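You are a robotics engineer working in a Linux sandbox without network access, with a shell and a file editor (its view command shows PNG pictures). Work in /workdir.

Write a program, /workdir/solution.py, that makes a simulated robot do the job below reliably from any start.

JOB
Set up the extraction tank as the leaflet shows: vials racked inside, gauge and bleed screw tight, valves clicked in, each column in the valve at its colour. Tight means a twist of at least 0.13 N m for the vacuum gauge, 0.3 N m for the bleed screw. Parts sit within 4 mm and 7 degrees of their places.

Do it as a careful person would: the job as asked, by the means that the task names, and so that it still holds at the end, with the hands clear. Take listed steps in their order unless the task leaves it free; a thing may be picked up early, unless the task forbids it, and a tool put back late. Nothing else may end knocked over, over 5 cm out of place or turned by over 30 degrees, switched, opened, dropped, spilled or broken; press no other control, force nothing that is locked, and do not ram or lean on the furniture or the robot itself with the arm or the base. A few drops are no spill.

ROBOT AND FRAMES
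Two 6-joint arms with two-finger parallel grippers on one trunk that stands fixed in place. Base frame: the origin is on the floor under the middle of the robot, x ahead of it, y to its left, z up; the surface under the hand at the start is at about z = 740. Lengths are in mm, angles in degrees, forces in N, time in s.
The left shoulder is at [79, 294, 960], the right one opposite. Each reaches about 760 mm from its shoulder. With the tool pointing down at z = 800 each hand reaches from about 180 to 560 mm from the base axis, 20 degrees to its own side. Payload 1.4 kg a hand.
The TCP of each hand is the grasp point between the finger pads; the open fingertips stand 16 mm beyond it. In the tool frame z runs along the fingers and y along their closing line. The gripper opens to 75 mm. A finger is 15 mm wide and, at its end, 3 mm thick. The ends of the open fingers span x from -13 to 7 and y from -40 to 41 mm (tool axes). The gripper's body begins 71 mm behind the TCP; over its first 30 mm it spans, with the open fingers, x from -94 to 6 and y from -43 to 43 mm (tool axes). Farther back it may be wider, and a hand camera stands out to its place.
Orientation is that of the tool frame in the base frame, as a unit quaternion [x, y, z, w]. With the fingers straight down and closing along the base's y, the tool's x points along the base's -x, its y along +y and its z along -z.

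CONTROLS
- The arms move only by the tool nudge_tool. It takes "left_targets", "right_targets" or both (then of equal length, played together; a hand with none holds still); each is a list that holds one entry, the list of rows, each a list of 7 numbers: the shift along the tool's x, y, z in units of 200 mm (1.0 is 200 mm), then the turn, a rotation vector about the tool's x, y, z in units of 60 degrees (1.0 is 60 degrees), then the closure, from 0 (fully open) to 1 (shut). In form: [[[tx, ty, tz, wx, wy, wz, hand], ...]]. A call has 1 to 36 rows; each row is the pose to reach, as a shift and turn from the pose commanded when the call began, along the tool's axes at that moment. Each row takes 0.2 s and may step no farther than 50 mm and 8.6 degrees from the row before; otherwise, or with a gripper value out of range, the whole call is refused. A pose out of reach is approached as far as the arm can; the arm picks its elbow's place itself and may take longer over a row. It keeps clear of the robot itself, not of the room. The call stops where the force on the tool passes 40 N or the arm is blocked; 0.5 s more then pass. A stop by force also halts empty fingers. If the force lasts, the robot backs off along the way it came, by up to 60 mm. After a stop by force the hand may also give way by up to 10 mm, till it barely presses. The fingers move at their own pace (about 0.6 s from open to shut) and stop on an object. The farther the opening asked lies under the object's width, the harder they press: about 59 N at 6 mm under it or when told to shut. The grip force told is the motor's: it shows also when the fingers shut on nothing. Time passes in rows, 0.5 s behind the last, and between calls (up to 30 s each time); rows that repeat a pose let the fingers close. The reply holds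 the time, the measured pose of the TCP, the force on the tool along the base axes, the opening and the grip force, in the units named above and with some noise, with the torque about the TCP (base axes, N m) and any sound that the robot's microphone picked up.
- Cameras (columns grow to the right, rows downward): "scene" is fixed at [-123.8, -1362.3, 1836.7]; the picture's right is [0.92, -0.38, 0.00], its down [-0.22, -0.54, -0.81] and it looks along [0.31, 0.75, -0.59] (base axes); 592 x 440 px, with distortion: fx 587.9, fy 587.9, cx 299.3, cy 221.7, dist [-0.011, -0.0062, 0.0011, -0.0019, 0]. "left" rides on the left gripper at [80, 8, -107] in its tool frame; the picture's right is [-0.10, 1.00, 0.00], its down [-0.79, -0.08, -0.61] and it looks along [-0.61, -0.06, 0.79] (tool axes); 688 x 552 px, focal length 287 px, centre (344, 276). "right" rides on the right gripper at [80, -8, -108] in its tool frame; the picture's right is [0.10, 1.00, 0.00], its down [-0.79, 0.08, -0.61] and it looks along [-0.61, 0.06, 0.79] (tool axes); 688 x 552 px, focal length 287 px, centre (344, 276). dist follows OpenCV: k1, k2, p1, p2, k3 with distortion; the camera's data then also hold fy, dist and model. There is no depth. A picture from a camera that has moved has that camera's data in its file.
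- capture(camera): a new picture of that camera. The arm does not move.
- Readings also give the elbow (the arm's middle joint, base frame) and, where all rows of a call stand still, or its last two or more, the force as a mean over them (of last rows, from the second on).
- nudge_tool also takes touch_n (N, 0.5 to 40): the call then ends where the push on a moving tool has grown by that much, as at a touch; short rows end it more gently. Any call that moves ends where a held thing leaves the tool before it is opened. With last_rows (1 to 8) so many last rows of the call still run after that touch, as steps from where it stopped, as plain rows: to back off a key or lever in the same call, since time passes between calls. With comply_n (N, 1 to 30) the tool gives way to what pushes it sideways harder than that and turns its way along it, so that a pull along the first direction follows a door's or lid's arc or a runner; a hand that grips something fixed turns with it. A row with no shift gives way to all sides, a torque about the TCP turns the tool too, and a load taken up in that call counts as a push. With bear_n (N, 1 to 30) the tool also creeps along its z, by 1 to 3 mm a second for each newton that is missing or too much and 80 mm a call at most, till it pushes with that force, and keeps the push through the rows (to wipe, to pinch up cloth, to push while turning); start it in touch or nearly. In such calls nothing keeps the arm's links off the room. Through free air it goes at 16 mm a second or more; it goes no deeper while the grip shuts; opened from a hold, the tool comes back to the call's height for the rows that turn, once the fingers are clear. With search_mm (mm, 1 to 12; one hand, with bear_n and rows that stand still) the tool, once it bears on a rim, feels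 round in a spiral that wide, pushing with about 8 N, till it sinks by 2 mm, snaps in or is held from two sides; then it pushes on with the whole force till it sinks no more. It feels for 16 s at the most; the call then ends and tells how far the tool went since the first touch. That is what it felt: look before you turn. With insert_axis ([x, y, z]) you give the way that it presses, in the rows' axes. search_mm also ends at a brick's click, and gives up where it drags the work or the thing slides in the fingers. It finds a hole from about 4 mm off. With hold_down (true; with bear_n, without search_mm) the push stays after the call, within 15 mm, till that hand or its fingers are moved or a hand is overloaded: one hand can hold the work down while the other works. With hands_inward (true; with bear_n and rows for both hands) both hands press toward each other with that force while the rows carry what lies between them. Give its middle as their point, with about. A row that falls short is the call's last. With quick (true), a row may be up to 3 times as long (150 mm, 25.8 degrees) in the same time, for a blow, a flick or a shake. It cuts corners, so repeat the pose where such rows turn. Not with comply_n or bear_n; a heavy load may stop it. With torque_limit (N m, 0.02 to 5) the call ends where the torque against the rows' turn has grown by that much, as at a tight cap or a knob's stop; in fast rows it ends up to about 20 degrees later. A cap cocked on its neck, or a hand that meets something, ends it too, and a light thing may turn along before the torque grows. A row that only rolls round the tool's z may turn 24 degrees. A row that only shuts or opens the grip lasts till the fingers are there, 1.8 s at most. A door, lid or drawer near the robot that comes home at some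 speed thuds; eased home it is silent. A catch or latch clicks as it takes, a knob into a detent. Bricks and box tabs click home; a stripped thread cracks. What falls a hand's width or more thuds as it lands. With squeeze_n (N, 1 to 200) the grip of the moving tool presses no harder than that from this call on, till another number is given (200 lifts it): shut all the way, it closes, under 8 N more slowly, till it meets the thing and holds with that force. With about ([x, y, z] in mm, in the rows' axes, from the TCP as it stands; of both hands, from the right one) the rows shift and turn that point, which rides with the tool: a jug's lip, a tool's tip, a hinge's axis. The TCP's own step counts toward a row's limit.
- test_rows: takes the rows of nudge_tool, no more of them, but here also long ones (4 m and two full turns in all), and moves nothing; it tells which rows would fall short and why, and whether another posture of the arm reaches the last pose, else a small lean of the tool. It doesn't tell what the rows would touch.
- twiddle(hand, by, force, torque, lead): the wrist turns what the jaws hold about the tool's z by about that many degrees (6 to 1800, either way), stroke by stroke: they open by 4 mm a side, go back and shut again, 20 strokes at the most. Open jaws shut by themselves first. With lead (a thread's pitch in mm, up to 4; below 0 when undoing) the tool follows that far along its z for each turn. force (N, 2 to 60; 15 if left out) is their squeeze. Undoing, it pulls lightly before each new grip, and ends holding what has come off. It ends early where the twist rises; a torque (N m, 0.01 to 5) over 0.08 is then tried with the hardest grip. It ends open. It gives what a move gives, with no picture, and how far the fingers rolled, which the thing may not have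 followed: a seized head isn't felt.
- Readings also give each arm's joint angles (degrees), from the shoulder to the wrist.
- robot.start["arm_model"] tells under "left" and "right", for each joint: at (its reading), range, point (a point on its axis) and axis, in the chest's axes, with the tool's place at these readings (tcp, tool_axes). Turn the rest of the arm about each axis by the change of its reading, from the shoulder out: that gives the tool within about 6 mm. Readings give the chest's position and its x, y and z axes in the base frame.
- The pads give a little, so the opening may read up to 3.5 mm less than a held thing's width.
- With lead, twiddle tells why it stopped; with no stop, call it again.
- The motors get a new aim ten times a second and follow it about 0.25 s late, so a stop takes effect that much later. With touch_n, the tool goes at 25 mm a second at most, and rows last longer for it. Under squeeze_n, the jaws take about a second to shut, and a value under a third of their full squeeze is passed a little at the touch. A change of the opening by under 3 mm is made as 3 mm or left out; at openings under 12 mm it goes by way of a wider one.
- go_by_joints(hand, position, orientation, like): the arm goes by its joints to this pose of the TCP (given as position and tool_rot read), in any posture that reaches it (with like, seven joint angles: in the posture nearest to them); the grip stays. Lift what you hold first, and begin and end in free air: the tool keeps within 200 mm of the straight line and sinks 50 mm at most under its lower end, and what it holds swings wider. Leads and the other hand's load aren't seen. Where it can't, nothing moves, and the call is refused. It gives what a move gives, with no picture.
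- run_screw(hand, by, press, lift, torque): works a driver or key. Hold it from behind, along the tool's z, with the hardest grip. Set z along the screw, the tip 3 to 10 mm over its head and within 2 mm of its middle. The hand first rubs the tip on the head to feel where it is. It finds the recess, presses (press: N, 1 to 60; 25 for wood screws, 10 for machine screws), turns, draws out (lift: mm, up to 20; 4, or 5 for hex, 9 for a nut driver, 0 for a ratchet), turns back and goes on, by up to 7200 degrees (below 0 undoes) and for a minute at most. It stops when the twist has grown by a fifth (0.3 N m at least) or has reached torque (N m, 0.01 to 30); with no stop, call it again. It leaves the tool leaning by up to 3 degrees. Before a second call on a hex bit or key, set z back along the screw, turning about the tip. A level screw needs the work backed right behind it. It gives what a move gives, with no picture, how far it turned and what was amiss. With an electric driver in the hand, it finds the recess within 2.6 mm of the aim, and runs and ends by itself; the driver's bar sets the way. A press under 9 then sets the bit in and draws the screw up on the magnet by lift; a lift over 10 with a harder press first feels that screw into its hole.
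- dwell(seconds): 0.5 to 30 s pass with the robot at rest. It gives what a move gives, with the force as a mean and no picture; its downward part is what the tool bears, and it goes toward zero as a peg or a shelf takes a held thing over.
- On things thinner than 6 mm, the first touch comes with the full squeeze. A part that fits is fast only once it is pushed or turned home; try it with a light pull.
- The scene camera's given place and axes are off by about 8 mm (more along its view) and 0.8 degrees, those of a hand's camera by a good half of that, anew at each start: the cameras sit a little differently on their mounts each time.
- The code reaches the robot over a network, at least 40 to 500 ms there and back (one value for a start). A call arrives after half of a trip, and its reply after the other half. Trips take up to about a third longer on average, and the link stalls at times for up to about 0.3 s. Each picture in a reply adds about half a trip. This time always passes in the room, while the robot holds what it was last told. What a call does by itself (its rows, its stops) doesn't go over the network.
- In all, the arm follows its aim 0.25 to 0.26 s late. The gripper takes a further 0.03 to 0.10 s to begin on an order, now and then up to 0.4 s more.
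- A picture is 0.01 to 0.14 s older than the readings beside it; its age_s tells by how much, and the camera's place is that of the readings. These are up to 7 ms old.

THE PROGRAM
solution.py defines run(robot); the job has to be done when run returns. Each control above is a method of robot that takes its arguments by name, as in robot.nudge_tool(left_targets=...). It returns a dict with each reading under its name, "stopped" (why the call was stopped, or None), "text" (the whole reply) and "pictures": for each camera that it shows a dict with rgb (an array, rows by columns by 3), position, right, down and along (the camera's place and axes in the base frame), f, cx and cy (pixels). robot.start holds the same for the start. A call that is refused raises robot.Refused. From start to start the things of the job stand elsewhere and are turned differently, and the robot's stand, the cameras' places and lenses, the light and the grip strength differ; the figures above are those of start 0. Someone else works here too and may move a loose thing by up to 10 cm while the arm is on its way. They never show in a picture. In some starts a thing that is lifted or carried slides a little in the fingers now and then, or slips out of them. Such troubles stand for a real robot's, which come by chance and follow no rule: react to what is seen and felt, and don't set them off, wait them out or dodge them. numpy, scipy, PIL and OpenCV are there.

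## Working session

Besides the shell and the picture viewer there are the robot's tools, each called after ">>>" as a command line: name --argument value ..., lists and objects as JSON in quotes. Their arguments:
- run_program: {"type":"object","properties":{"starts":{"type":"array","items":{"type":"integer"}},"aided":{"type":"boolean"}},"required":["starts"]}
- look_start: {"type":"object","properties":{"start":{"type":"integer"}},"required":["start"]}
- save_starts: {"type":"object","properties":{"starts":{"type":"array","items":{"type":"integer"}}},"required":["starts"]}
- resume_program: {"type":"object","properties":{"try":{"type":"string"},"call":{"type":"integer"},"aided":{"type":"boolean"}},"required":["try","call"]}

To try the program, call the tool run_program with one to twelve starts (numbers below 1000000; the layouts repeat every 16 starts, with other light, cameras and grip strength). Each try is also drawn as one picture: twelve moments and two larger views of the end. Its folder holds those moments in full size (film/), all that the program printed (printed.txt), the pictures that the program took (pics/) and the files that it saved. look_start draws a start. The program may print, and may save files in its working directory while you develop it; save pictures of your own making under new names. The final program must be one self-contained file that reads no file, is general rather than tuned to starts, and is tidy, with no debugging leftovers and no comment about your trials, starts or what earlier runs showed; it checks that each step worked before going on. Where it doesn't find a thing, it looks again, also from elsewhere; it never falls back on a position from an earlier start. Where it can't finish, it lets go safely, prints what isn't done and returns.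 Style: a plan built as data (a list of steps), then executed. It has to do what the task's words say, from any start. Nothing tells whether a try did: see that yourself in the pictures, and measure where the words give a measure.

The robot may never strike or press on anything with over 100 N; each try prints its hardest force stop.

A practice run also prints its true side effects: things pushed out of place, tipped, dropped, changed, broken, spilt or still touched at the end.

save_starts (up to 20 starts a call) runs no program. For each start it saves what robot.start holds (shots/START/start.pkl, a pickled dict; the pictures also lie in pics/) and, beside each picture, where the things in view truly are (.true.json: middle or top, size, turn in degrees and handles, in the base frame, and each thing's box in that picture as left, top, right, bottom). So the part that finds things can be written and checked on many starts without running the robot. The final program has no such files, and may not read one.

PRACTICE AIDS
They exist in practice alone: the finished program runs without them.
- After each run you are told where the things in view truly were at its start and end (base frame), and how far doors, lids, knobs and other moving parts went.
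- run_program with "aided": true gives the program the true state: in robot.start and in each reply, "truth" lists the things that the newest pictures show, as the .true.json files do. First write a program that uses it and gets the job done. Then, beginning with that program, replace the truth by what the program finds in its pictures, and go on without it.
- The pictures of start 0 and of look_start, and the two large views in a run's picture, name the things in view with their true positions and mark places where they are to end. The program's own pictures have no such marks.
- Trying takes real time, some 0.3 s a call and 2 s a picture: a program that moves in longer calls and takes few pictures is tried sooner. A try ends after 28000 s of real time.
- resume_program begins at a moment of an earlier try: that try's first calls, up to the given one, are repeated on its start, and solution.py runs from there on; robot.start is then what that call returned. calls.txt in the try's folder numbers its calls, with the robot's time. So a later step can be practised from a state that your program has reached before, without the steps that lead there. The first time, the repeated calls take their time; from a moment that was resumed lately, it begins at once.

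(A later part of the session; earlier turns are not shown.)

```bash
cd /workdir; cat src/f_eyes.py
```

```text
# ---------------------------------------------------------------- looking

PARTS = {"lid": 1, "rack": 1, "tank": 1, "strip": 2, "tray": 1, "vial": 5, "gauge": 1, "screw": 1, "valve": 5,
         **dict.fromkeys(COLOURS, 1)}
SIGHT = np.array([-0.34, 0.0, 0.94])              # a line of sight that passes under the fingers, in the tool frame

EVERYWHERE = [[-np.inf] * 2, [np.inf] * 2]
SWINGS = [0, -8, 8, -16, 16, -24, 24]             # degrees by which a long thing may have swung between the pads

# Looks for the left hand, mirrored for the right: where to (the later ones from the lid), yaw, pitch and height of the hand.
FIRST_LOOKS = [((450, 50), -22, 8, 230), ((350, 60), -55, 0, 230), ((520, 40), -20, 25, 230), ((430, -60), -45, 10, 230),
               ((430, 200), 0, 10, 230)]
ROUND_LOOKS = [((-60, 265), 0, 10, 165), ((105, 255), -15, 20, 160), ((20, 160), -60, 20, 165), ((-60, 290), 35, 15, 170),
               ((20, 70), -5, 30, 180)]
EXTRA_LOOKS = [((150, 170), -10, 30, 160), ((-150, 170), -70, 5, 160), ((0, 230), -100, 10, 160), ((60, 340), 20, 25, 180),
               ((-110, 330), 70, 10, 170), ((-130, 0), -30, 5, 160), ((130, 0), -35, 35, 170)]


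class Eyes:
    """Takes pictures and keeps the belief in step with them."""

    def __init__(self, body, belief, arms):
        self.body, self.belief, self.arms = body, belief, arms
        self.parts = {kind: [belief.add(kind) for _ in range(count)] for kind, count in PARTS.items()}
        self.random = np.random.default_rng(0)

    def snap(self, hand):
        picture = self.body.robot.capture(camera=hand.name)["pictures"][hand.name]
        return View(self.belief, hand, picture, self.body.readings())

    def vantage(self, hand, target, yaw, pitch, height):
        """A posture from which a point is well in view: the asked one, or else one in easier reach or one farther off."""
        R = tool((0, 0, 0), yaw, pitch)[:3, :3]
        place, sight = target - R @ hand.camera.local[:3, 3], R @ SIGHT
        place += sight * (BENCH + height - place[2]) / sight[2]
        easy = hand.chain.points[0] + 300 * unit((target - hand.chain.points[0]) * [1, 1, 0])
        easy = np.array([max(easy[0], 300), easy[1], 950])
        room = Room(self.belief, hand)
        for spot in (*np.linspace(place, easy, 25), *np.linspace(place, place - 150 * sight, 11)[1:]):
            q = hand.solve(frame(spot, R))
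            if q is not None and hand.leeway(q) > 3 and room.passage(q, FULL_OPENING) > 15:
                return q
        return None

    def views_of(self, hand, looks, origin=(0, 0, 0)):
        """Pictures from a list of looks that is given for the left hand."""
        for (x, y), yaw, pitch, height in looks:
            self.arms.park(self.belief.other(hand))
            target = np.array([origin[0] + x, origin[1] + hand.side * y, max(origin[2], BENCH + 10)])
            q = self.vantage(hand, target, hand.side * yaw, pitch, height)
            if q is not None:
                self.arms.travel(hand, q, None if hand.held else FULL_OPENING)
                yield self.snap(hand)

    def absorb(self, view, doubt=None, moving=True):
        """Fits all known things that a picture shows; gives the share of each one's edges that is there."""
        belief, camera, shares = self.belief, view.hand.camera, {}
        belief.advance(view.readings)
        for thing in sorted(belief.known(), key=lambda thing: -thing.shape.radius):
            if norm(thing.middle() - camera.pose()[:3, 3]) > (600 if thing.big else 420):
                continue
            wide = belief.doubt(thing, camera) + spread(1.5, 0.4 if thing.big else 2) if doubt is None else doubt
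            fit = Fit(view, thing, thing.pose(), wide, belief.scene(thing))
            if thing is view.hand.held and (fit.support < 0.75 or belief.surprise(fit) > 20):
                fit = self.fit_slid(view, fit)
            if fit.amount > (25 if thing.big else 8):
                behind_glass = thing.root().kind == "tank" and thing.kind in ("rack", "vial")
                shares[thing] = fit.support + 0.15 * behind_glass
                if fit.support > 0.55:
                    jolted = belief.surprise(fit) > 30
                    if moving and thing.parent is None:
                        belief.loosen(thing, resting_doubt(thing, 2 if jolted else 0.1, 0.3), thing.middle())
                    elif moving and jolted and fit.support > 0.65:
                        belief.loosen(thing, seated_doubt(thing, 1.5), thing.middle())
                    if belief.surprise(fit) < 40:
                        belief.update(fit)
        return shares

    def fit_slid(self, view, fit):
        """Tries whether a held thing has slid or swung in the fingers; gives the fit to go by."""
        belief, thing, cov = self.belief, fit.thing, self.belief.cov.copy()
        pads, closing = view.hand.pose()[:3, 3], view.hand.pose()[:3, 1]
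        surprising = fit.support > 0.72 and belief.surprise(fit) > 20
        belief.loosen(thing, spread([5, 1, 5], [4, 4, 2]) if thing.big else grip_doubt(5, 12), pads)
        doubt = fit.doubt + belief.doubt(thing, view.hand.camera)
        swings = SWINGS if thing.big else [0] if fit.support > 0.6 else 2 * np.array(SWINGS[:5])
        swung = [twisted(thing.pose(), np.r_[0, 0, 0, np.radians(angle) * closing], pads) for angle in swings]
        slid = max((Fit(view, thing, T, doubt, belief.scene(thing)) for T in swung), key=lambda fit: fit.support)
        # A slide along the line of sight hardly shows, so it takes more proof.
        unseen = abs(slid.moved[:3] @ unit(thing.middle() - fit.eye[:3, 3])) * (not thing.big)
        if surprising or slid.support > max(0.7 - 0.1 * thing.big, fit.support + 0.1 + 0.015 * unseen):
            belief.loosen(thing, grip_doubt(0, 12 * thing.big), pads)
            return max(fit, slid, key=lambda fit: fit.support)
        belief.cov = cov
        return fit

    def check_ends(self, view, thing):
        """From afar a valve, a column or the screw looks much the same end for end; tries which way round it is."""
        belief, (_, margin, least), flip = self.belief, ENDS[thing.kind], end_for_end(thing.kind)
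        doubt = belief.doubt(thing, view.hand.camera) + spread(1.5, 3)
        same, flipped = (Fit(view, thing, thing.pose() @ T, doubt, belief.scene(thing)) for T in (np.eye(4), flip))
        surplus = flipped.support - same.support - margin
        if surplus > 0 and flipped.support > 0.72 - 0.4 * surplus and min(same.amount, flipped.amount) > least:
            thing.local = thing.local @ flip
            belief.reset(thing, 0.0)
            belief.loosen(thing, spread(1.5, 3), thing.middle())

    def slide_of(self, views, thing, mover, axis, slides):
        """How far some pictures show a thing to have slid with a mover; it is tried at several slides along an axis."""
        belief, start, along, rated = self.belief, mover.local, np.r_[axis, 0, 0, 0], [(0.45, 0.0)]
        scatter = spread(1.5, 0.4 + 2 * axis[2]) + 5.5 ** 2 * np.outer(along, along)
        for slide in slides:
            mover.local, fits = shifted(start, slide * axis), []
            for view in views:
                belief.advance(view.readings)
                fits.append(Fit(view, thing, thing.pose(), belief.doubt(thing, view.hand.camera) + scatter, belief.scene(thing)))
            amounts, supports, moves = np.array([(fit.amount, fit.support, fit.moved @ along) for fit in fits]).T
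            if amounts.sum() > (25 if thing.big else 12) and supports.any():
                rated.append((np.average(supports, weights=amounts) - 0.07 * (slide != 0),
                              slide + np.average(moves, weights=amounts * supports)))
        mover.local = start
        return max(rated)[1]

    def has_come_along(self, hand, host):
        """Whether a host has been drawn up by the thing that was to be lifted out of it."""
        return self.slide_of([self.snap(hand)], host, host, UP, range(0, 60, 12)) > 6

    def slide(self, views, thing):
        """A long thing pushed along its length looks much the same, and so does a vial at any height in its hole.

        Gives what has moved in such a way and by how much, or None."""
        if thing.big:
            axis = unit(thing.pose()[:3, 0] * [1, 1, 0])
            slide = self.slide_of(views, thing, thing.root(), axis, SLOTS)
            return (thing.root(), slide * axis) if abs(slide) > 8 else None
        if thing.kind == "vial" and thing.parent is not None:
            bottom = 5 - thing.local[2, 3]
            slide = max(bottom, self.slide_of(views, thing, thing, UP, [mm for mm in range(-36, 48, 12) if mm > bottom - 8]))
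            return (thing, slide * UP) if abs(slide) > (5 if len(views) > 1 else 11) else None
        return None

    def look(self, hand, wanted=None):
        if hand.held:
            self.belief.loosen(hand.held, grip_doubt(0.6, 1.2), hand.pose()[:3, 3])
        view = self.snap(hand)
        if wanted is not None and self.slide([view], wanted):
            return {wanted: 0.0}
        for thing in self.belief.known():
            loose = thing.parent is None and is_reversible(thing.kind, thing.pose()) if thing.kind in COLOURS else not thing.fast
            if thing.kind in ENDS and loose and norm(thing.middle() - view.eye()[:3, 3]) < 230:
                self.check_ends(view, thing)
        shares = self.absorb(view)
        for thing, share in shares.items():
            thing.misses = thing.misses + 1 if share < (0.55 if isinstance(thing.parent, Hand) else 0.3) else 0
        return shares

    def side_look(self, hand, place):
        """Has the other hand look from the side at what a hand holds over a place."""
        belief, seer, foot = self.belief, self.belief.other(hand), hand.held.pose()[:3, 3]
        points, own = np.array([place + 2 * UP, foot + 3 * UP, hand.held.middle()]), unit(foot - hand.camera.pose()[:3, 3])
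        scene, options = belief.scene(hand.held), []
        for yaw, pitch in product(range(-110, 31, 20), (20, 42)):
            q = self.vantage(seer, foot, seer.side * yaw, pitch, foot[2] - BENCH + 125 - pitch)
            if q is not None:
                eye = seer.forward(q)[0] @ seer.camera.local
                rays, way = unit(points - eye[:3, 3]), norm(foot - eye[:3, 3])
                hidden = cast(scene + [(seer.shape, seer.forward(q)[0])], eye[:3, 3], rays)[0] < way - 25
                if not hidden[1] and (rays @ eye[:3, 2] > 0.8).all():
                    options.append((norm(cross(own, rays[1])) * norm(rays[1, :2]) / way / (1 + hidden.sum()), q))
        if options:
            self.arms.travel(seer, max(options, key=lambda option: option[0])[1], FULL_OPENING)
            belief.loosen(hand.held, grip_doubt(0.8, 1.5), hand.pose()[:3, 3])
            self.look(seer)
            self.arms.park(seer)

    def nearest_hand(self, place):
        """The hand on the side of a place, unless that one is holding something."""
        hand = self.belief.hands["left" if place[1] > 0 else "right"]
        return self.belief.other(hand) if hand.held else hand

    def circle(self, hand, thing, place=None):
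        """Pictures of a thing, or of a place on it, from the three sides with the nearest and most open view."""
        place, options, views = thing.middle() if place is None else place, [], []
        self.arms.park(self.belief.other(hand))
        points, scene = apply(thing.pose(), thing.shape.extremes), [] if thing.big else self.belief.scene(thing, hand)
        points = (points + thing.middle()) / 2
        for yaw in (0, -55, 55, -100, 100, -145, 145):
            q = self.vantage(hand, place, heading(place - hand.chain.points[0]) + yaw, 15 if yaw else 10, place[2] - BENCH + 140)
            if q is not None:
                eye = hand.forward(q)[0] @ hand.camera.local
                way, askance = norm(place - eye[:3, 3]), np.degrees(np.arccos(unit(place - eye[:3, 3]) @ eye[:3, 2]))
                hidden = np.mean(cast(scene, eye[:3, 3], unit(points - eye[:3, 3]))[0] < np.linalg.norm(points - eye[:3, 3], axis=1) - 3)
                options.append((way / 100 + 2 * hidden + max(0, askance - 25) / 8 + abs(yaw) / 200, yaw, q))
        for _, _, q in sorted(sorted(options, key=lambda option: option[0])[:3], key=lambda option: option[1]):
            self.arms.travel(hand, q, None if hand.held else FULL_OPENING)
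            views.append(self.snap(hand))
        return views

    def sights(self, views, **options):
        """Takes in some pictures; gives for each the shares of the things that it shows."""
        sights = [self.absorb(view, **options) for view in views]
        self.arms.sync()
        return sights

    def review(self, wanted):
        """Looks for any loose thing that the last pictures have failed to show, and for a wanted one if it is lost."""
        for thing in self.belief.known():
            if thing.misses > 1 and thing.parent is None and thing is not wanted:
                self.relocate(thing, far=False)
        if wanted.local is None:
            self.comb(wanted, self.belief.hands["right"])
        elif wanted.root().lost:
            self.relocate(wanted.root())

    def relocate(self, thing, hand=None, far=True):
        """Looks for a thing that may not be where it is believed to be: first close by, then all over the bench."""
        belief, last = self.belief, thing.middle()
        hand, thing.misses = hand or self.nearest_hand(last), 0
        views, doubted = self.circle(hand, thing), not thing.lost
        if doubted and (slide := self.slide(views, thing)):
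            mover, shift = slide
            belief.put(mover, shifted(mover.pose(), shift), resting_doubt(mover, 4) if mover.big else seated_doubt(mover, 2), mover.parent)
        sights = self.sights(views)
        if doubted and not is_shown(thing, sights) and thing.parent is not None:
            if is_shown(thing.root(), sights) or is_shown(thing.parent, sights):
                belief.loosen(thing, seated_doubt(thing, 4), last)
            else:
                self.relocate(thing.root(), hand)
                views = self.circle(hand, thing)
            sights = self.sights(views)
        if thing.lost or not is_shown(thing, sights):
            belief.lose(thing)
            before = thing.local
            found = self.seek(thing, views, within(last[:2] + [[-130], [130]])) and self.bears_out(thing, views)
            if far and not found:
                self.comb(thing, hand)
            elif not found:
                thing.local = before
                thing.lost = not (thing.big and doubted)
        self.arms.sync()

    def comb(self, thing, hand):
        """Looks for a lost thing all over the job's part of the bench."""
        belief, views, phantoms = self.belief, [], []
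        origin = np.r_[self.random.uniform(-40, 40, 2) + [belief.area[:, 0].mean(), self.parts["lid"][0].middle()[1]], 0]
        for (looks, farther), seer in product(((ROUND_LOOKS, 0), (EXTRA_LOOKS, 50)), (hand, belief.other(hand))):
            for view in self.views_of(seer, looks, origin):
                self.absorb(view)
                views = views[-9:] + [view]
            for _ in range(2):
                if not self.seek(thing, views, within(belief.area + [[-130, -130 - farther], [60 + farther, 130 + farther]], phantoms)):
                    break
                phantoms.append(thing.middle()[:2])
                if self.bears_out(thing, views):
                    return
        self.arms.sync()
        raise Trouble("the %s is nowhere to be seen" % thing.name)

    def bears_out(self, thing, views):
        """Whether close pictures, which are added to some others, show a thing that was found in those; if not, it is lost again."""
        belief = self.belief
        self.sights(views, moving=False)
        close = self.circle(self.nearest_hand(thing.middle()), thing)
        views += close
        if not is_shown(thing, self.sights(close)):
            belief.lose(thing)
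            self.seek(thing, close, within(thing.middle()[:2] + [[-30], [30]]))
            if not is_shown(thing, self.sights(close, moving=False), 0.68):
                belief.lose(thing)
                return False
        if belief.area is not None:
            belief.area = np.sort(np.vstack([belief.area, thing.middle()[:2]]), 0)[[0, -1]]
        return True

    def seek(self, thing, views, zone):
        """Looks in some pictures for a lost thing: by what it carries, in its seat, on the bench and on top of other things."""
        belief, seat = self.belief, thing.goal
        load = [other for other in belief.things if other.big and other.parent is thing]
        if load:
            top = max(load, key=lambda other: other.local[2, 3])
            for seen in Search(belief, views, Relief([], top.pose()[2, 3] - BENCH)).find({top.kind: 1}, zone, True):
                T = min((seen.local @ frame(R=spin(angle)) for angle in (0, 180)), key=lambda T: gap(T, top.pose())[1])
                T = T @ inverse(top.local)
                belief.put(thing, frame([*T[:2, 3], BENCH], spin(heading(T[:3, 0]))), spread([4, 4, 0.3], [0.15, 0.15, 1.5]))
            return not thing.lost
        if seat and seat.host and not seat.host.root().lost:
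            search, mouth = Search(belief, views), seat_frame(seat)[2, 3] + seat.depth
            seen, support = max((search.verify(thing.kind, shifted(seat_frame(seat), height * UP), mouth - BENCH)
                                 for height in (0, seat.slack - 2)), key=lambda pair: pair[1])
            if support > 0.55 - 0.12 * thing.big and is_in(seen, seat._replace(slack=seat.slack + 5)):
                belief.put(thing, seen.local, seated_doubt(thing, 2), seat.host)
                thing.sunk_to = mouth
                return True
        thing.fast = False
        return not self.find([thing], views, zone, (None, Relief(belief.known())))

    def find(self, things, views, zone, reliefs=(None,)):
        """Looks in some pictures for things that are lost; gives those that stay so."""
        for thorough, relief in product((False, True), reliefs):
            kinds = [thing.kind for thing in things]
            wanted = {kind: kinds.count(kind) for kind in kinds}
            for seen in Search(self.belief, views, relief).find(wanted, zone, thorough) if kinds else ():
                thing = min((thing for thing in things if thing.kind == seen.kind),
                            key=lambda thing: 0 if thing.local is None else norm(thing.middle() - seen.middle()))
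                self.belief.put(thing, seen.local, resting_doubt(seen, 4))
                thing.sunk_to = seen.sunk_to
                things = [thing for thing in things if thing.lost]
        return things

    def register(self, hand):
        """Finds the lid with one hand's camera, and from it the gross errors of that arm."""
        belief, lid = self.belief, self.parts["lid"][0]
        for view in self.views_of(hand, FIRST_LOOKS):
            self.fit_fingers(view)
            known, lid.lost = not lid.lost, True
            found = Search(belief, [view]).candidates("lid", 2, within_reach)
            lid.lost = not known
            belief.advance(view.readings)
            for score, T, _ in found[:1]:
                along = np.r_[unit(T[:3, 3] - view.eye()[:3, 3]), 0, 0, 0]
                fit = Fit(view, lid, T, spread(3, 3.5) + 15 ** 2 * np.outer(along, along), belief.scene(lid))
                if fit.support > (0.55 if score > 0.26 else 0.78) and fit.amount > 60:
                    if not known:
                        belief.put(lid, T, spread([30, 30, 0.3], [0.15, 0.15, 10]))
                    belief.update(fit)
                    return view
        raise Trouble("the lid is nowhere to be seen")

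    def fit_fingers(self, view):
        hand = view.hand
        self.belief.advance(view.readings)
        fit = FingerFit(view, hand, hand.pose(), self.belief.doubt(hand, hand.camera), [])
        if fit.support > 0.7:
            self.belief.update(fit)

    def replay(self, views):
        """Estimates everything anew from the same pictures, now that more is known to be in them."""
        belief = self.belief
        belief.forget_arms()
        for thing in belief.known():
            belief.put(thing, thing.local, resting_doubt(thing, 8))
        for hand in belief.hands.values():
            for view in [view for view in views if view.hand is hand][:2]:
                self.fit_fingers(view)
        return self.sights(views, doubt=spread(2.5, 1), moving=False)

    def survey(self):
        """Finds all parts, and the errors of the arms."""
        belief, lid, views, phantoms = self.belief, self.parts["lid"][0], [], []
        hands = sorted(belief.hands.values(), key=lambda hand: hand.side)
        for looks in (ROUND_LOOKS, EXTRA_LOOKS, []):
            for hand in hands:
                if looks is ROUND_LOOKS:
                    views.append(self.register(hand))
                for view in self.views_of(hand, looks, lid.middle()):
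                    views.append(view)
                    self.absorb(view, moving=False)
            for big in (True, True, False):
                if wanted := [thing for thing in belief.things if thing.lost and thing.big == big]:
                    box = extent(thing for thing in belief.known() if thing.big) + [[-150, -200], [40, 200]]
                    self.find(wanted, views, within(EVERYWHERE if big else box, phantoms))
                    sights = self.replay(views)
                    doubtful = [thing for thing in wanted if not thing.lost and not is_shown(thing, sights, 0.7)]
                    if not big:
                        belief.area = area_of([thing for thing in belief.known() if thing not in doubtful])
                    for thing in doubtful:
                        if not self.bears_out(thing, views):
                            phantoms.append(thing.middle()[:2])
                            belief.forget(thing)
            if not any(thing.lost for thing in belief.things):
                break
        belief.edge = self.front_edge(views)
        belief.area[0, 0] = max(belief.area[0, 0], belief.edge)

    def front_edge(self, views):
        """The x of the bench's edge, a line before the parts that all pictures show at the same place; else that of the parts."""
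        (front, right), (_, left) = self.belief.area
        x, y = np.meshgrid(np.arange(front - 110, front + 25), np.arange(right, left, 3), indexing="ij")
        hits = seen = 0
        for view in views:
            pixels, local = view.project(view.eye(), np.dstack([x, y, 0 * x + BENCH]))
            covered = cv2.dilate(np.isfinite(self.belief.rendering(view)[0]).astype(np.float32), np.ones((3, 3)))
            bare = view.inside(pixels) & (local[..., 2] > 30) & (sample(covered, (pixels + 0.5) / COARSE - 0.5) < 0.5)
            bare = cv2.erode(bare.astype(np.float32), np.ones((9, 9)))
            tones = cv2.GaussianBlur(np.log(sample(view.image, pixels) + 0.05), (0, 0), 3, sigmaY=1.5)
            steps = np.linalg.norm(np.gradient(tones, axis=0), axis=2)
            peaks = steps >= np.maximum(cv2.dilate(steps, np.ones((15, 1))), 0.008)
            hits, seen = hits + bare * cv2.dilate(peaks.astype(np.float32), np.ones((5, 1))), seen + bare
        lines = [(0.5, front)]
        for slope in np.linspace(-0.04, 0.04, 17):
            rows = np.clip(np.round(x - x[0] + slope * (y - y.mean())).astype(int), 0, len(x) - 1)
            shares = np.take_along_axis(hits, rows, 0).sum(1) / (np.take_along_axis(seen, rows, 0).sum(1) + 60)
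            lines.append((shares.max(), x[shares.argmax(), 0] + 200 * abs(slope)))
        return max(lines)[1]


def is_shown(thing, sights, least=0.55):
    """Whether the best two of some pictures bear out where a thing is believed to be."""
    shares = sorted(shares[thing] for shares in sights if thing in shares)
    return bool(shares) and np.mean(shares[-2:]) > least


def extent(things):
    corners = np.vstack([apply(thing.pose(), thing.shape.extremes)[:, :2] for thing in things])
    return np.array([corners.min(0), corners.max(0)])


def area_of(things):
    """The part of the bench that some things take up; a holder's end, which is easily mistaken, doesn't count toward its front."""
    area = extent(things)
    area[0, 0] = extent(thing for thing in things if thing.kind not in HOLDERS)[0, 0]
    return area


def grip_doubt(mm, degrees):
    """A held thing slides between the pads and turns about their closing line."""
    return spread([mm, 0.05 * mm, mm], [0.12 * degrees, degrees, 0.12 * degrees])


def seated_doubt(thing, mm):
    return spread(mm, 70 * mm / (thing.shape.radius + 15))


def within(box, but=()):
    """A zone to search in: a box, less the surroundings of some places."""
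    return lambda places: (within_reach(places) & ((places > box[0]) & (places < box[1])).all(1)
                           & (np.linalg.norm(places[:, None] - [(0, 0), *but], axis=2).min(1) > 20))
```

```bash
cd /workdir; cat src/h_hands.py
```

```text
# ---------------------------------------------------------------- picking and placing

PATIENCE = 4000                                   # seconds after which no further move is begun
FULL_SQUEEZE = 200
SQUEEZE = {"vial": 30, **dict.fromkeys(COLOURS, 30)}
PUSHES = (12, 18, 24, 30, 36)
# Where to try a seat, ahead of its middle and beside it, one try after the other.
PROBES = [(0, 0), (0, 0), (0, 0), (1, 0), (-1, 0), (0, 1), (0, -1)]
NUDGES = [(0, 0, 0), (1.5, 0, 0), (-1.5, 1.5, 0), (-1.5, -1.5, 0), (1.5, -1.5, 0)]      # to free a thing that binds in a hole
STEADY = 6.5                                      # a valve that rests no higher than this over its seat stands by itself

# torque is what to tighten to, with room to spare; drag is what shows that the thread has taken.
Thread = namedtuple("Thread", "torque squeeze drag")
THREADS = {"gauge": Thread(0.25, 30, 0.0), "screw": Thread(0.45, FULL_SQUEEZE, 0.11)}
LEAD = 1.5                                        # mm a turn


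def downward(newtons):
    return np.array([0, 0, -newtons, 0, 0, 0.0])


def is_seated(thing, seat):
    return not thing.lost and thing.parent is seat.host and is_in(thing, seat)


class Hands:
    """Takes hold of things and puts them down, looking before and after."""

    def __init__(self, body, belief, arms, eyes):
        self.body, self.belief, self.arms, self.eyes = body, belief, arms, eyes

    def hover(self, hand, T, rise, opening=None):
        """Goes over a frame, drawn in toward the shoulder as far as the reach demands."""
        inward = unit((hand.chain.points[0] - T[:3, 3]) * [1, 1, 0])
        for back in range(0, 80, 4):
            q = hand.solve(shifted(T, rise * UP + back * inward))
            if q is not None:
                return self.arms.travel(hand, q, opening)
        raise Trouble("the %s hand can't reach that far" % hand.name)

    def confirm(self, hand, thing):
        """Looks whether a thing is where it is believed to be, and finds it if it isn't."""
        before = thing.middle()
        if self.eyes.look(hand, thing).get(thing, 1) > (0.6 if thing.kind in COLOURS and thing.parent else 0.45):
            return norm(thing.middle() - before) < 7
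        back = hand.q
        self.eyes.relocate(thing, hand)
        if norm(thing.middle() - before) > 4:
            return False
        self.arms.park(self.belief.other(hand))
        self.arms.travel(hand, back)
        return True

    def stance(self, hand, thing, grip, seat=None, near=None):
        """The best way to stand at a thing or at its seat; a little tighter than planned will do."""
        T, rise = (thing.pose(), lift_of(thing)) if seat is None else (seat_frame(seat), seat.depth + HOVER)
        room = Room(self.belief, hand, [thing], alone=True)
        for tight, higher in ((0, rise), (-3.5, rise - 8)):
            stance = Stances(room, thing, T, higher, seat is None, tight).best(grip, near)
            if stance.frame is not None:
                return stance
        raise Trouble("there is no room for the hand at the %s" % thing.name)

    def straddle(self, hand, thing, grip):
        """Brings the open fingers round a thing; gives their stance, or None if it has been moved."""
        self.arms.park(self.belief.other(hand))
        stance = self.stance(hand, thing, grip)
        over = apply(thing.pose(), thing.shape.extremes)[:, 2].max() + 30 - stance.frame[2, 3]
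        self.hover(hand, stance.frame, over + 16, stance.opening)
        if not self.confirm(hand, thing):
            return None
        stance = self.stance(hand, thing, grip, near=hand.q)
        if gap(hand.pose(), stance.frame)[1] > 20:
            self.hover(hand, stance.frame, over + 16)
        hand.drive.closure = 1 - stance.opening / FULL_OPENING
        above, side = shifted(stance.frame, (over - 6) * UP), stance.frame[:3, 1]
        slack = (stance.opening - grip.width) / 2
        for attempt in range(4):
            self.arms.follow(hand, self.arms.straight(hand, above))
            if abs((hand.pose() - above)[:3, 3] @ side) < 0.3 * slack + 0.3 * attempt and gap(hand.pose(), above)[0] < 6:
                break
            self.arms.rise(hand, 14)
        for attempt in range(5):
            self.arms.follow(hand, self.arms.straight(hand, stance.frame, 8), slop=6)
            error = (hand.pose() - stance.frame)[:3, 3]
            beyond = hand.solve(shifted(stance.frame, -0.7 * error))
            if error[2] > 2 + 0.5 * attempt and beyond is not None and not self.body.stop:
                self.arms.follow(hand, [beyond], slop=0)                 # a joint may have stuck short of its aim
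            stopped, error = self.body.stop, (hand.pose() - stance.frame)[:3, 3]
            if (abs(error @ side) < 0.4 * slack + 1 + 0.5 * attempt and abs(error @ cross(UP, side)) < 2.2 + 0.6 * attempt
                    and -3.5 - 0.5 * attempt < error[2] < 2 + 0.5 * attempt):
                return stance
            self.arms.follow(hand, self.arms.straight(hand, above))
            if stopped or attempt and error[2] > 6:
                break
        raise Trouble("the fingers don't get round the %s" % thing.name)

    def shut(self, hand, thing, grip, squeeze):
        self.arms.open(hand, 0, squeeze_n=squeeze)
        if self.body.stop:
            self.arms.open(hand, 0)
        return grip.width - 5 < hand.opening < grip.width + 5.5

    def grasp(self, hand, thing, grip):
        """Takes hold of a thing; gives the hand's stance, or None if the thing has been moved."""
        stance = self.straddle(hand, thing, grip)
        if stance is None:
            return None
        if not self.shut(hand, thing, grip, SQUEEZE.get(thing.kind, FULL_SQUEEZE)):
            self.let_go(hand, stance.opening, 50)
            self.eyes.relocate(thing, hand)
            raise Trouble("the fingers have missed the %s" % thing.name)
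        # The pads centre the thing and turn it square to them, unless they have caught a long one by its edges.
        nominal = inverse(grip.frame)
        seen = min((inverse(hand.pose()) @ T for T in alike(thing, thing.pose())), key=lambda T: gap(T, nominal)[1])
        slide = (apply(seen, apply(grip.frame, PADS)) - PADS) * [1, 0, 1]
        askew = thing.big and hand.opening > grip.width + 0.6
        local = twisted(nominal, np.r_[slide, turn_of(seen[:3, :3] @ nominal[:3, :3].T) * [askew, 1, askew]], np.array(PADS, float))
        hand.source = Seat(None, thing.pose(), 8)
        doubt = grip_doubt(0.8, 2) + (spread(1, 4) if askew else spread(0.2, 0.5))
        self.belief.put(thing, hand.pose() @ local, doubt, hand, apply(hand.pose(), PADS))
        hand.held, hand.gripped = thing, hand.opening
        return stance

    def let_go(self, hand, opening, rise):
        """Eases off, opens and lifts the hand."""
        self.arms.relax(hand)
        self.arms.open(hand, opening)
        self.arms.rise(hand, rise)

    def release(self, hand, seat, opening):
        thing, T = hand.held, seat_frame(seat)
        top = max(apply(place, thing.shape.extremes)[:, 2].max() for place in (T, thing.pose()))
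        if seat.host is None:
            thing.sunk_to = 0.0
            T = shifted(T, (thing.middle() - apply(T, thing.shape.centre)) * [1, 1, 0])
            self.belief.put(thing, T, resting_doubt(thing, 2.5))
        else:
            thing.sunk_to = T[2, 3] + seat.depth
            above = max(offset_from(thing, seat)[1], 0) * (seat.depth < 15)       # in a deep hole it slides to the bottom
            self.belief.put(thing, thing.pose() if thing.big else shifted(T, above * UP), seated_doubt(thing, 1.5), seat.host)
        hand.held = None
        self.let_go(hand, opening, top + 36 - hand.pose()[2, 3])

    def carry(self, hand, seat):
        """Brings what a hand holds over a seat; gives the thing's frame to be within it, and the opening to let go with."""
        thing = hand.held
        for _ in range(3):
            stance = self.stance(hand, thing, Grip(inverse(thing.local), hand.opening, 0), seat)
            final = inverse(seat_frame(seat)) @ stance.frame @ thing.local
            rim = -np.inf if seat.host is None else apply(seat.host.root().pose(), seat.host.root().shape.extremes)[:, 2].max()
            self.hover(hand, stance.frame, max(seat.depth, rim - seat_frame(seat)[2, 3] - 3) + HOVER)
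            if seat.host is None or self.confirm(hand, seat.host):
                return final, stance.opening
        raise Trouble("the %s doesn't stay in its place" % seat.host.name)

    def aim_at(self, hand, seat, final, height):
        """The tool's frame at which what it holds is at a height over a seat."""
        return shifted(seat_frame(seat) @ final @ inverse(hand.held.local), height * UP)

    def height(self, hand, seat):
        return offset_from(hand.held, seat)[1]

    def lower(self, hand, mm):
        """Goes straight down from where the hand is, till it lags; the soft joints give way to what it meets."""
        start = hand.pose()
        for down in np.linspace(0, mm, int(abs(mm) / 12.5) + 2)[1:]:
            self.arms.follow(hand, self.arms.straight(hand, shifted(start, -down * UP), 4), slop=0)
            self.arms.check_hold(hand)
            if (start - hand.pose())[2, 3] < down - 6:
                return

    def sink(self, hand, seat, final):
        """Guides a held thing down a deep seat, a little at a time, till it is near the bottom or held up.

        A long thing is kept to its place by sight; a round one finds its own way, since it binds if it is pushed sideways."""
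        big, nudge = hand.held.big, (0, 0, 0)
        nudges = iter(() if big else NUDGES)
        while (height := self.height(hand, seat)) > 14:
            step = min(20 if big else 11, height - 7)
            goal = self.aim_at(hand, seat, final, height - step) if big else shifted(hand.pose(), nudge - step * UP)
            self.arms.follow(hand, self.arms.straight(hand, goal, 6), slop=0)
            nudge = next(nudges, None) if self.height(hand, seat) > height - 0.35 * step else (0, 0, 0)
            if nudge is None:
                return
        self.lower(hand, self.height(hand, seat) + 3)

    def bear(self, hand, start, end):
        """Changes the force that a hand bears down with; says whether the arm has stood it."""
        ramp = np.r_[np.linspace(start, end, int(abs(end - start) / 4) + 2)[1:], end]
        return self.arms.follow(hand, [hand.q] * len(ramp), [downward(force) for force in ramp], slop=0)

    def press(self, hand, pushes, strain=0.93):
        """Bears down on a held thing, ever harder, till it is heard to snap in; then eases off."""
        snaps, last = self.body.snaps, 0.0
        for newtons in np.unique(np.minimum(pushes, strain * hand.chain.strength(hand.q))):
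            last = newtons * self.bear(hand, last, newtons)
            if not last or self.body.snaps > snaps:
                break
        self.bear(hand, last, 0)
        self.arms.check_hold(hand)

    def peck(self, hand, seat, final):
        """Lines a held thing up just over a seat's mouth and lowers it with a light push."""
        for attempt in range(5):
            mouth = self.aim_at(hand, seat, final, seat.depth + 4)
            high = shifted(mouth, 9 * UP)
            self.arms.follow(hand, self.arms.straight(hand, high) + self.arms.straight(hand, mouth, 4, high), slop=5)
            if offset_from(hand.held, seat)[0] < 0.7 + 0.2 * attempt + 0.8 * hand.held.big:
                break
        self.lower(hand, self.height(hand, seat) - max(seat.depth - 15, seat.slack - 7))
        if seat.depth > 15 and hand.held.big:
            self.eyes.look(hand)
        for _ in range(3):
            beside, above, _ = offset_from(hand.held, seat)
            if seat.depth > 15 and above < seat.depth - 8 and beside < 4 + 3 * hand.held.big:
                self.sink(hand, seat, final)
            above = self.height(hand, seat)
            if above > seat.slack - 3:
                self.press(hand, [5])
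            if not 8 < self.height(hand, seat) < above - 4:
                break
        if seat.lock == "snap" and self.height(hand, seat) < seat.slack + 1:
            self.press(hand, PUSHES[:1])
            if self.height(hand, seat) > STEADY - 0.4:
                self.press(hand, [16], 1.35)

    def has_entered(self, hand, seat, snaps, attempt):
        """Whether a held thing is far enough in its seat, by feel and by sight; it is made fast there if the grip allows."""
        thing, height = hand.held, self.height(hand, seat)
        enough = np.clip(seat.slack - 1.5 + 0.7 * attempt, seat.depth - 10, seat.depth - 2.8)
        if seat.lock == "snap":
            enough = STEADY + 0.2 * max(attempt, 1)
        if self.body.snaps == snaps and (height < seat.slack + 2 if seat.depth < 15 else seat.slack < height < enough):
            self.eyes.look(hand)
        beside, above, lean = offset_from(thing, seat)
        in_line = not thing.big and beside < 7 and above > -5 and lean < 15
        entered = is_in(thing, seat) and seat.lock != "snap" or in_line and above < enough
        if seat.lock == "thread":
            entered = thing.fast = self.catches(hand, seat) if THREADS[thing.kind].drag else entered
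        elif seat.lock == "snap":
            if in_line and above < max(enough, seat.slack - 0.6) and self.body.snaps == snaps and tilt_of(hand.pose()) < 32:
                self.press(hand, PUSHES[1:])
            thing.fast = self.body.snaps > snaps
        return entered or thing.fast

    def withdraw(self, hand, host, lift):
        """Lifts a held thing out of a host, if it has one; says whether it is out. A host that comes along is set down again."""
        self.arms.rise(hand, lift)
        self.arms.check_hold(hand)
        if host is None or hand.held.big or not self.eyes.has_come_along(hand, host):
            return True
        self.lower(hand, lift + 2)
        return False

    def insert(self, hand, seat):
        """Puts what a hand holds into a seat and keeps hold of it; gives the opening to let go with."""
        thing, snaps = hand.held, self.body.snaps
        final, opening = self.carry(hand, seat)
        if seat.host is None:
            self.arms.follow(hand, self.arms.straight(hand, self.aim_at(hand, seat, final, 6), 6))
            self.lower(hand, self.height(hand, seat) + 3)
            return opening
        for attempt, (ahead, beside) in enumerate(PROBES):
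            if attempt in (2, 5) or attempt == 0 and seat.depth < 15 and not thing.big:
                self.eyes.side_look(hand, apply(seat_frame(seat), seat.depth * UP))
            if thing.misses > 1:
                raise Trouble("the %s has shifted in the fingers" % thing.name)
            if gap(hand.pose(), self.aim_at(hand, seat, final, 0))[1] > 15:
                final, opening = self.carry(hand, seat)
            side = hand.pose()[:3, 1] @ seat.host.pose()[:3, :3] * [1, 1, 0]
            probe = (2.5 if thing.big else 1.3) * (ahead * cross(side, UP) + beside * side)
< truncated lines 274-285 >
...hing.parent is thing.goal.host else None
        stance = self.grasp(hand, thing, grip)
        if stance is None:
            return False
        thing.sunk_to = 0.0
        if self.withdraw(hand, host, lift + 8):
            self.eyes.look(hand)
            self.release(hand, seat, self.insert(hand, seat))
        else:
            self.release(hand, thing.goal, stance.opening)
        self.confirm(hand, thing)
        return is_seated(thing, seat)

    def upright_grip(self, thing, seat, merit):
        """The hand and the grip from above that suit some work on a seated thing best."""
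        planner, options = Planner(self.belief, thing, -1.0), []
        for (now, then), grip in product(zip(planner.source, planner.at(seat)), grips(thing.kind)):
            if tilt_of(grip.frame) < 46 and np.isfinite(then.best(grip).cost + now.best(grip).cost):
                cost = grip.cost + now.best(grip).cost + 3 * thing.failed.count((now.hand.name, id(grip)))
                options.append((cost - merit(now.hand, now.best(grip)), now.hand, grip))
        if not options:
            raise Trouble("no hand gets at the %s from above" % thing.name)
        return min(options, key=lambda option: option[0])[1:]

    def click(self, hand, thing, grip, seat):
        """Takes hold of a thing that rests in its seat and presses it home; says whether it was there to be taken."""
        snaps, stance = self.body.snaps, self.grasp(hand, thing, grip)
        if stance is None:
            return False
        closing, axis = hand.pose()[:3, 1], hand.source.frame[:3, 2]
        lean = cross(unit(axis - (axis @ closing) * closing), UP)
        if norm(lean) > np.radians(4.5):
            self.arms.follow(hand, self.arms.straight(hand, twisted(hand.pose(), np.r_[0, 0, 0, 0.8 * lean], thing.pose()[:3, 3]), 4), slop=0)
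        self.press(hand, PUSHES + (42,) * (len(thing.failed) > 0))
        self.release(hand, seat, stance.opening)
        thing.fast = self.body.snaps > snaps
        self.confirm(hand, thing)
        if not thing.fast:
            raise Trouble("the %s hasn't clicked in" % thing.name)
        return True

    def choose(self, thing, seat, keep_off, aside):
        """The hand, the grip and the seat of a thing's next transfer; small things that hem it in are moved first."""
        for _ in range(3):
            for tight in (0, -2.5):
                plan = Planner(self.belief, thing, tight).plan(seat, keep_off, aside)
                if plan:
                    return plan[1:]
            near = [other for other in self.belief.known() if not other.big and other is not thing and other.parent is None]
            for other in sorted(near, key=lambda other: norm(other.middle() - thing.middle()))[:3]:
                plan = Planner(self.belief, other).plan(None, lambda places: np.linalg.norm(places - thing.middle()[:2], axis=1) < 130, True)
                if plan and norm(other.middle() - thing.middle()) < thing.shape.radius + 90:
                    self.transfer(plan[1], other, *plan[2:])
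                    break
            else:
                break
        raise Trouble("no hand can bring the %s to its place" % thing.name)

    def move(self, thing, seat, keep_off=nowhere, aside=False):
        """Takes a thing one move nearer to a seat, or with aside to a stop; says whether that has gone as planned."""
        if self.body.clock > PATIENCE:
            raise Trouble("time has run out")
        clicking = not aside and seat.lock == "snap" and is_seated(thing, seat)
        if clicking:
            hand, grip = self.upright_grip(thing, seat, lambda hand, stance: min(hand.chain.strength(hand.solve(stance.frame)), 42) / 4)
        else:
            hand, grip, seat = self.choose(thing, seat, keep_off, aside)
        try:
            return (self.click if clicking else self.transfer)(hand, thing, grip, seat)
        except Trouble as trouble:
            print("Trying again, since %s." % trouble)
            thing.failed.append((hand.name, id(grip)))
            self.recover()
            return False

    def bring(self, thing, seat):
        """Sees to it that a thing is in a seat."""
        thing.goal = seat
        for _ in range(10):
            self.eyes.review(thing)
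            if thing.parent is seat.host and not thing.fast and not is_in(thing, seat):
                self.eyes.relocate(thing)
            if thing.fast or is_seated(thing, seat) and seat.lock != "snap":
                return
            self.move(thing, seat)
        raise Trouble("the %s couldn't be brought to its place" % thing.name)

    def put_aside(self, thing, keep_off, seat):
        """Gets a thing out of a zone, to where it is handy for a seat; says whether that has worked."""
        try:
            for _ in range(3):
                self.eyes.review(thing)
                if not keep_off(thing.middle()[None, :2])[0] or self.move(thing, seat, keep_off, True):
                    return True
        except Trouble as trouble:
            print("Leaving the %s where it is, since %s." % (thing.name, trouble))
            self.recover()
        return False

    # ------------------------------------------------------------ after a mishap

    def recover(self):
        """Leaves both hands empty, with what they held put down safely."""
        for hand in self.belief.hands.values():
            if hand.held is not None:
                self.arms.relax(hand)
                try:
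                    if hand.holds():
                        self.set_down(hand)
                except Trouble as trouble:
                    print("Letting go, since %s." % trouble)
            if hand.held is not None:
                self.abandon(hand)

    def set_down(self, hand):
        """Puts what a hand holds in the handiest free place; a thing that is fast stays where it is."""
        thing, stop = hand.held, hand.source
        if thing.fast:
            return self.release(hand, thing.goal, hand.opening + 14)
        self.arms.rise(hand, 30)
        self.eyes.look(hand)
        if not thing.big:
            planner, grip = Planner(self.belief, thing), Grip(inverse(thing.local), hand.opening, 0)
            side, best = list(self.belief.hands.values()).index(hand), np.inf
            for extra, seat in planner.stops(nowhere, (90, 75, 105, 60, 120, 40, 20)):
                stances = planner.at(seat)[side]
                if extra + stances.bound(grip) < best and extra + stances.best(grip).cost < best:
                    best, stop = extra + stances.best(grip).cost, seat
        self.release(hand, stop, self.insert(hand, stop))
        self.confirm(hand, thing)

    def abandon(self, hand):
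        """Lowers what a hand still holds onto whatever is under it and lets go; the thing has to be found anew."""
        thing, room = hand.held, Room(self.belief, hand, alone=True)
        if hand.holds():
            self.arms.rise(hand, -next((mm for mm in range(0, 300, 3) if room.distance(
                apply(shifted(thing.pose(), -mm * UP), thing.shape.cloud)) < 0), 0))
        hand.held = None
        self.belief.lose(thing)
        self.let_go(hand, min(hand.gripped + 16, FULL_OPENING), 40)

    # ------------------------------------------------------------ screwing

    def sweep(self, hand, thing, T, opening):
        """The widest range of turns about an upright thing that a hand has from a frame, as its two ends in degrees."""
        room, ends = Room(self.belief, hand, [thing], alone=True), [0, 0]
        for k, step in enumerate((-5, 5)):
            while abs(ends[k]) < 220 and ends[1] - ends[0] < 300:
                S = turned(T, thing.middle(), ends[k] + step)
                q = hand.solve(S)
                if q is None or hand.leeway(q) < 5 or min(room.clearance(S, opening), room.arm_room(q, opening)) < 1:
                    break
                ends[k] += step
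        return ends

    def swing(self, hand, T, centre, start, end, newtons=0.0, pace=7.0, **options):
        """Turns a hand from one angle to another about the upright through a point; says whether it got there."""
        path = [hand.solve(turned(T, centre, angle)) for angle in np.linspace(start, end, int(abs(end - start) / pace) + 2)[1:]]
        if any(q is None for q in path):
            raise Trouble("the %s hand can't turn that far" % hand.name)
        return self.arms.follow(hand, path, [downward(newtons)] * len(path), slop=0 if newtons else 5, **options)

    def catches(self, hand, seat):
        """Whether the thread of a held thing has taken: a little turn then meets some drag."""
        thing, T, drags = hand.held, hand.pose(), []
        beside, above, _ = offset_from(thing, seat)
        if beside > 5 or above > seat.slack + 2:
            return False
        centre = thing.middle()
        angles = np.linspace(0, max(self.sweep(hand, thing, T, hand.opening)[0], -48), 5)
        for start, end in zip(angles, angles[1:]):
            self.swing(hand, T, centre, start, end, 5, 4)
            drags.append(hand.drive.torque[2])
        self.arms.check_hold(hand)
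        return angles[-1] > -20 or np.mean(drags[1:]) > THREADS[thing.kind].drag

    def screw_down(self, thing, seat, torque):
        """Turns a thing stroke by stroke, till two strokes in a row have run up against a torque."""
        def merit(hand, stance):
            low, high = self.sweep(hand, thing, *stance[1:])
            return min(high - low, 220) / 50 - 10 * (high - low < 40) - abs(tilt_of(stance.frame) - 15) / 10

        hand, grip = self.upright_grip(thing, seat, merit)
        stance = self.straddle(hand, thing, grip)
        if stance is None:
            raise Trouble("the %s doesn't stay in its place" % thing.name)
        centre, height = thing.middle(), np.clip(offset_from(thing, seat)[1], 0, seat.slack)
        low, high = self.sweep(hand, thing, shifted(stance.frame, -height * UP), stance.opening)
        angle = turns = stops = 0
        try:
            while stops < 2 and turns < seat.slack / LEAD + 2:
                T = shifted(stance.frame, -min(LEAD * turns + 1, height + 1) * UP)
                start = min(high, angle + 70) if stops else high
                self.swing(hand, T, centre, angle, start)
                if not self.shut(hand, thing, grip, THREADS[thing.kind].squeeze):
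                    raise Trouble("the fingers have missed the %s" % thing.name)
                self.bear(hand, 0, 8)
                free = self.swing(hand, T, centre, start, low, 8, 3 if stops else 7, torque_limit=torque)
                stops = 0 if free and hand.drive.torque[2] < torque else stops + 1
                halfway = (low + start) / 2
                angle = halfway + np.degrees(angle_about(UP, turned(T, centre, halfway)[:3, 1], hand.pose()[:3, 1]))
                turns += max(start - angle, 20) / 360
                self.arms.relax(hand)
                self.arms.open(hand, stance.opening)
        finally:
            self.let_go(hand, stance.opening, 45)
            thing.local = shifted(thing.local, -min(LEAD * turns, height) * UP)
            self.belief.loosen(thing, spread([0.3, 0.3, 3], 0.3), thing.middle())
        return hand

    def tighten(self, thing, seat):
        """Screws a thing tight, and looks whether it has come all the way down."""
        for share in (1, 1.2, 1.4):
            self.eyes.relocate(thing, self.screw_down(thing, seat, share * THREADS[thing.kind].torque))
            if thing.parent is not seat.host:
                break
            if offset_from(thing, seat)[1] < 2.2:
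                return
        raise Trouble("the %s doesn't get tight" % thing.name)

    # ------------------------------------------------------------ the tank

    def wall_grip(self, hand, T, pitch):
        """The tool's frame that pinches the end wall on a hand's side, for a frame of the tank."""
        left = T[:3, 0] * np.sign(T[1, 0])
        return tool(T[:3, 3] + hand.side * 126.5 * left + 83 * UP, heading(left) - 90, pitch) @ frame([8, 0, -7])

    def wall_pitches(self, *frames):
        """The hands that reach their end walls at some frames of the tank, each with the least pitch that it needs."""
        pitches = {}
        for hand, pitch in product(self.belief.hands.values(), range(65, 10, -5)):
            postures = [hand.solve(shifted(self.wall_grip(hand, T, pitch), z * UP)) for T in frames for z in (0, 45)]
            if all(q is not None and hand.leeway(q) > 5 for q in postures):
                pitches[hand] = pitch
        return pitches

    def draw(self, tank, goal):
        """Slides the tank over the bench with both hands; a hand that alone reaches it pushes it lengthwise toward the other."""
        pitches = self.wall_pitches(tank.pose(), goal)
        hands = list(pitches)
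        if not hands:
            raise Trouble("the tank is out of reach")
        if len(hands) == 1:
            goal = tank.pose() @ frame([-50 * hands[0].side * np.sign(tank.pose()[1, 0]), 0, 0])
        for hand in self.belief.hands.values():
            self.arms.park(hand)
        for hand in hands:
            self.hover(hand, self.wall_grip(hand, tank.pose(), pitches[hand]), 45, 26)
            if not self.confirm(hand, tank):
                return
        for hand in hands:
            for z in (26, 0):
                self.arms.follow(hand, self.arms.straight(hand, shifted(self.wall_grip(hand, tank.pose(), pitches[hand]), z * UP), 8))
        for hand in hands:
            self.arms.open(hand, 0, squeeze_n=FULL_SQUEEZE)
        pull = 14.0
        for _ in range(4 * all(2 < hand.opening < 11 for hand in hands)):
            start, before = tank.pose(), [hand.pose() for hand in hands]
            if norm((goal - start)[:2, 3]) < 5:
                break
            shares = np.linspace(0, 1, int(gap(start, goal)[0] / 5) + 3)[1:]
            paths = {hand.name: [hand.solve(blend(start, goal, s) @ inverse(start) @ T) for s in shares] for hand, T in zip(hands, before)}
            if any(q is None for path in paths.values() for q in path):
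                break
            wrench = np.r_[pull / len(hands) * unit((goal - start)[:3, 3]), 0, 0, 0]
            self.body.follow(paths, {name: [wrench] * len(shares) for name in paths}, slop=0)
            self.arms.sync()
            old, new = (np.array([apply(T, PADS) for T in frames]) for frames in (before, [hand.pose() for hand in hands]))
            moved = np.r_[(new - old).mean(0) * [1, 1, 0], angle_about(UP, old[-1] - old[0], new[-1] - new[0]) * UP]
            tank.local = twisted(tank.local, moved, old.mean(0))
            self.belief.loosen(tank, resting_doubt(tank, 2.5), tank.middle())
            pull += 3
        self.body.follow({hand.name: [hand.q] * 2 for hand in hands}, slop=0)
        for hand in hands:
            self.arms.open(hand, 26)
        for hand in hands:
            self.arms.rise(hand, 45)
        for hand in hands:
            self.confirm(hand, tank)
```

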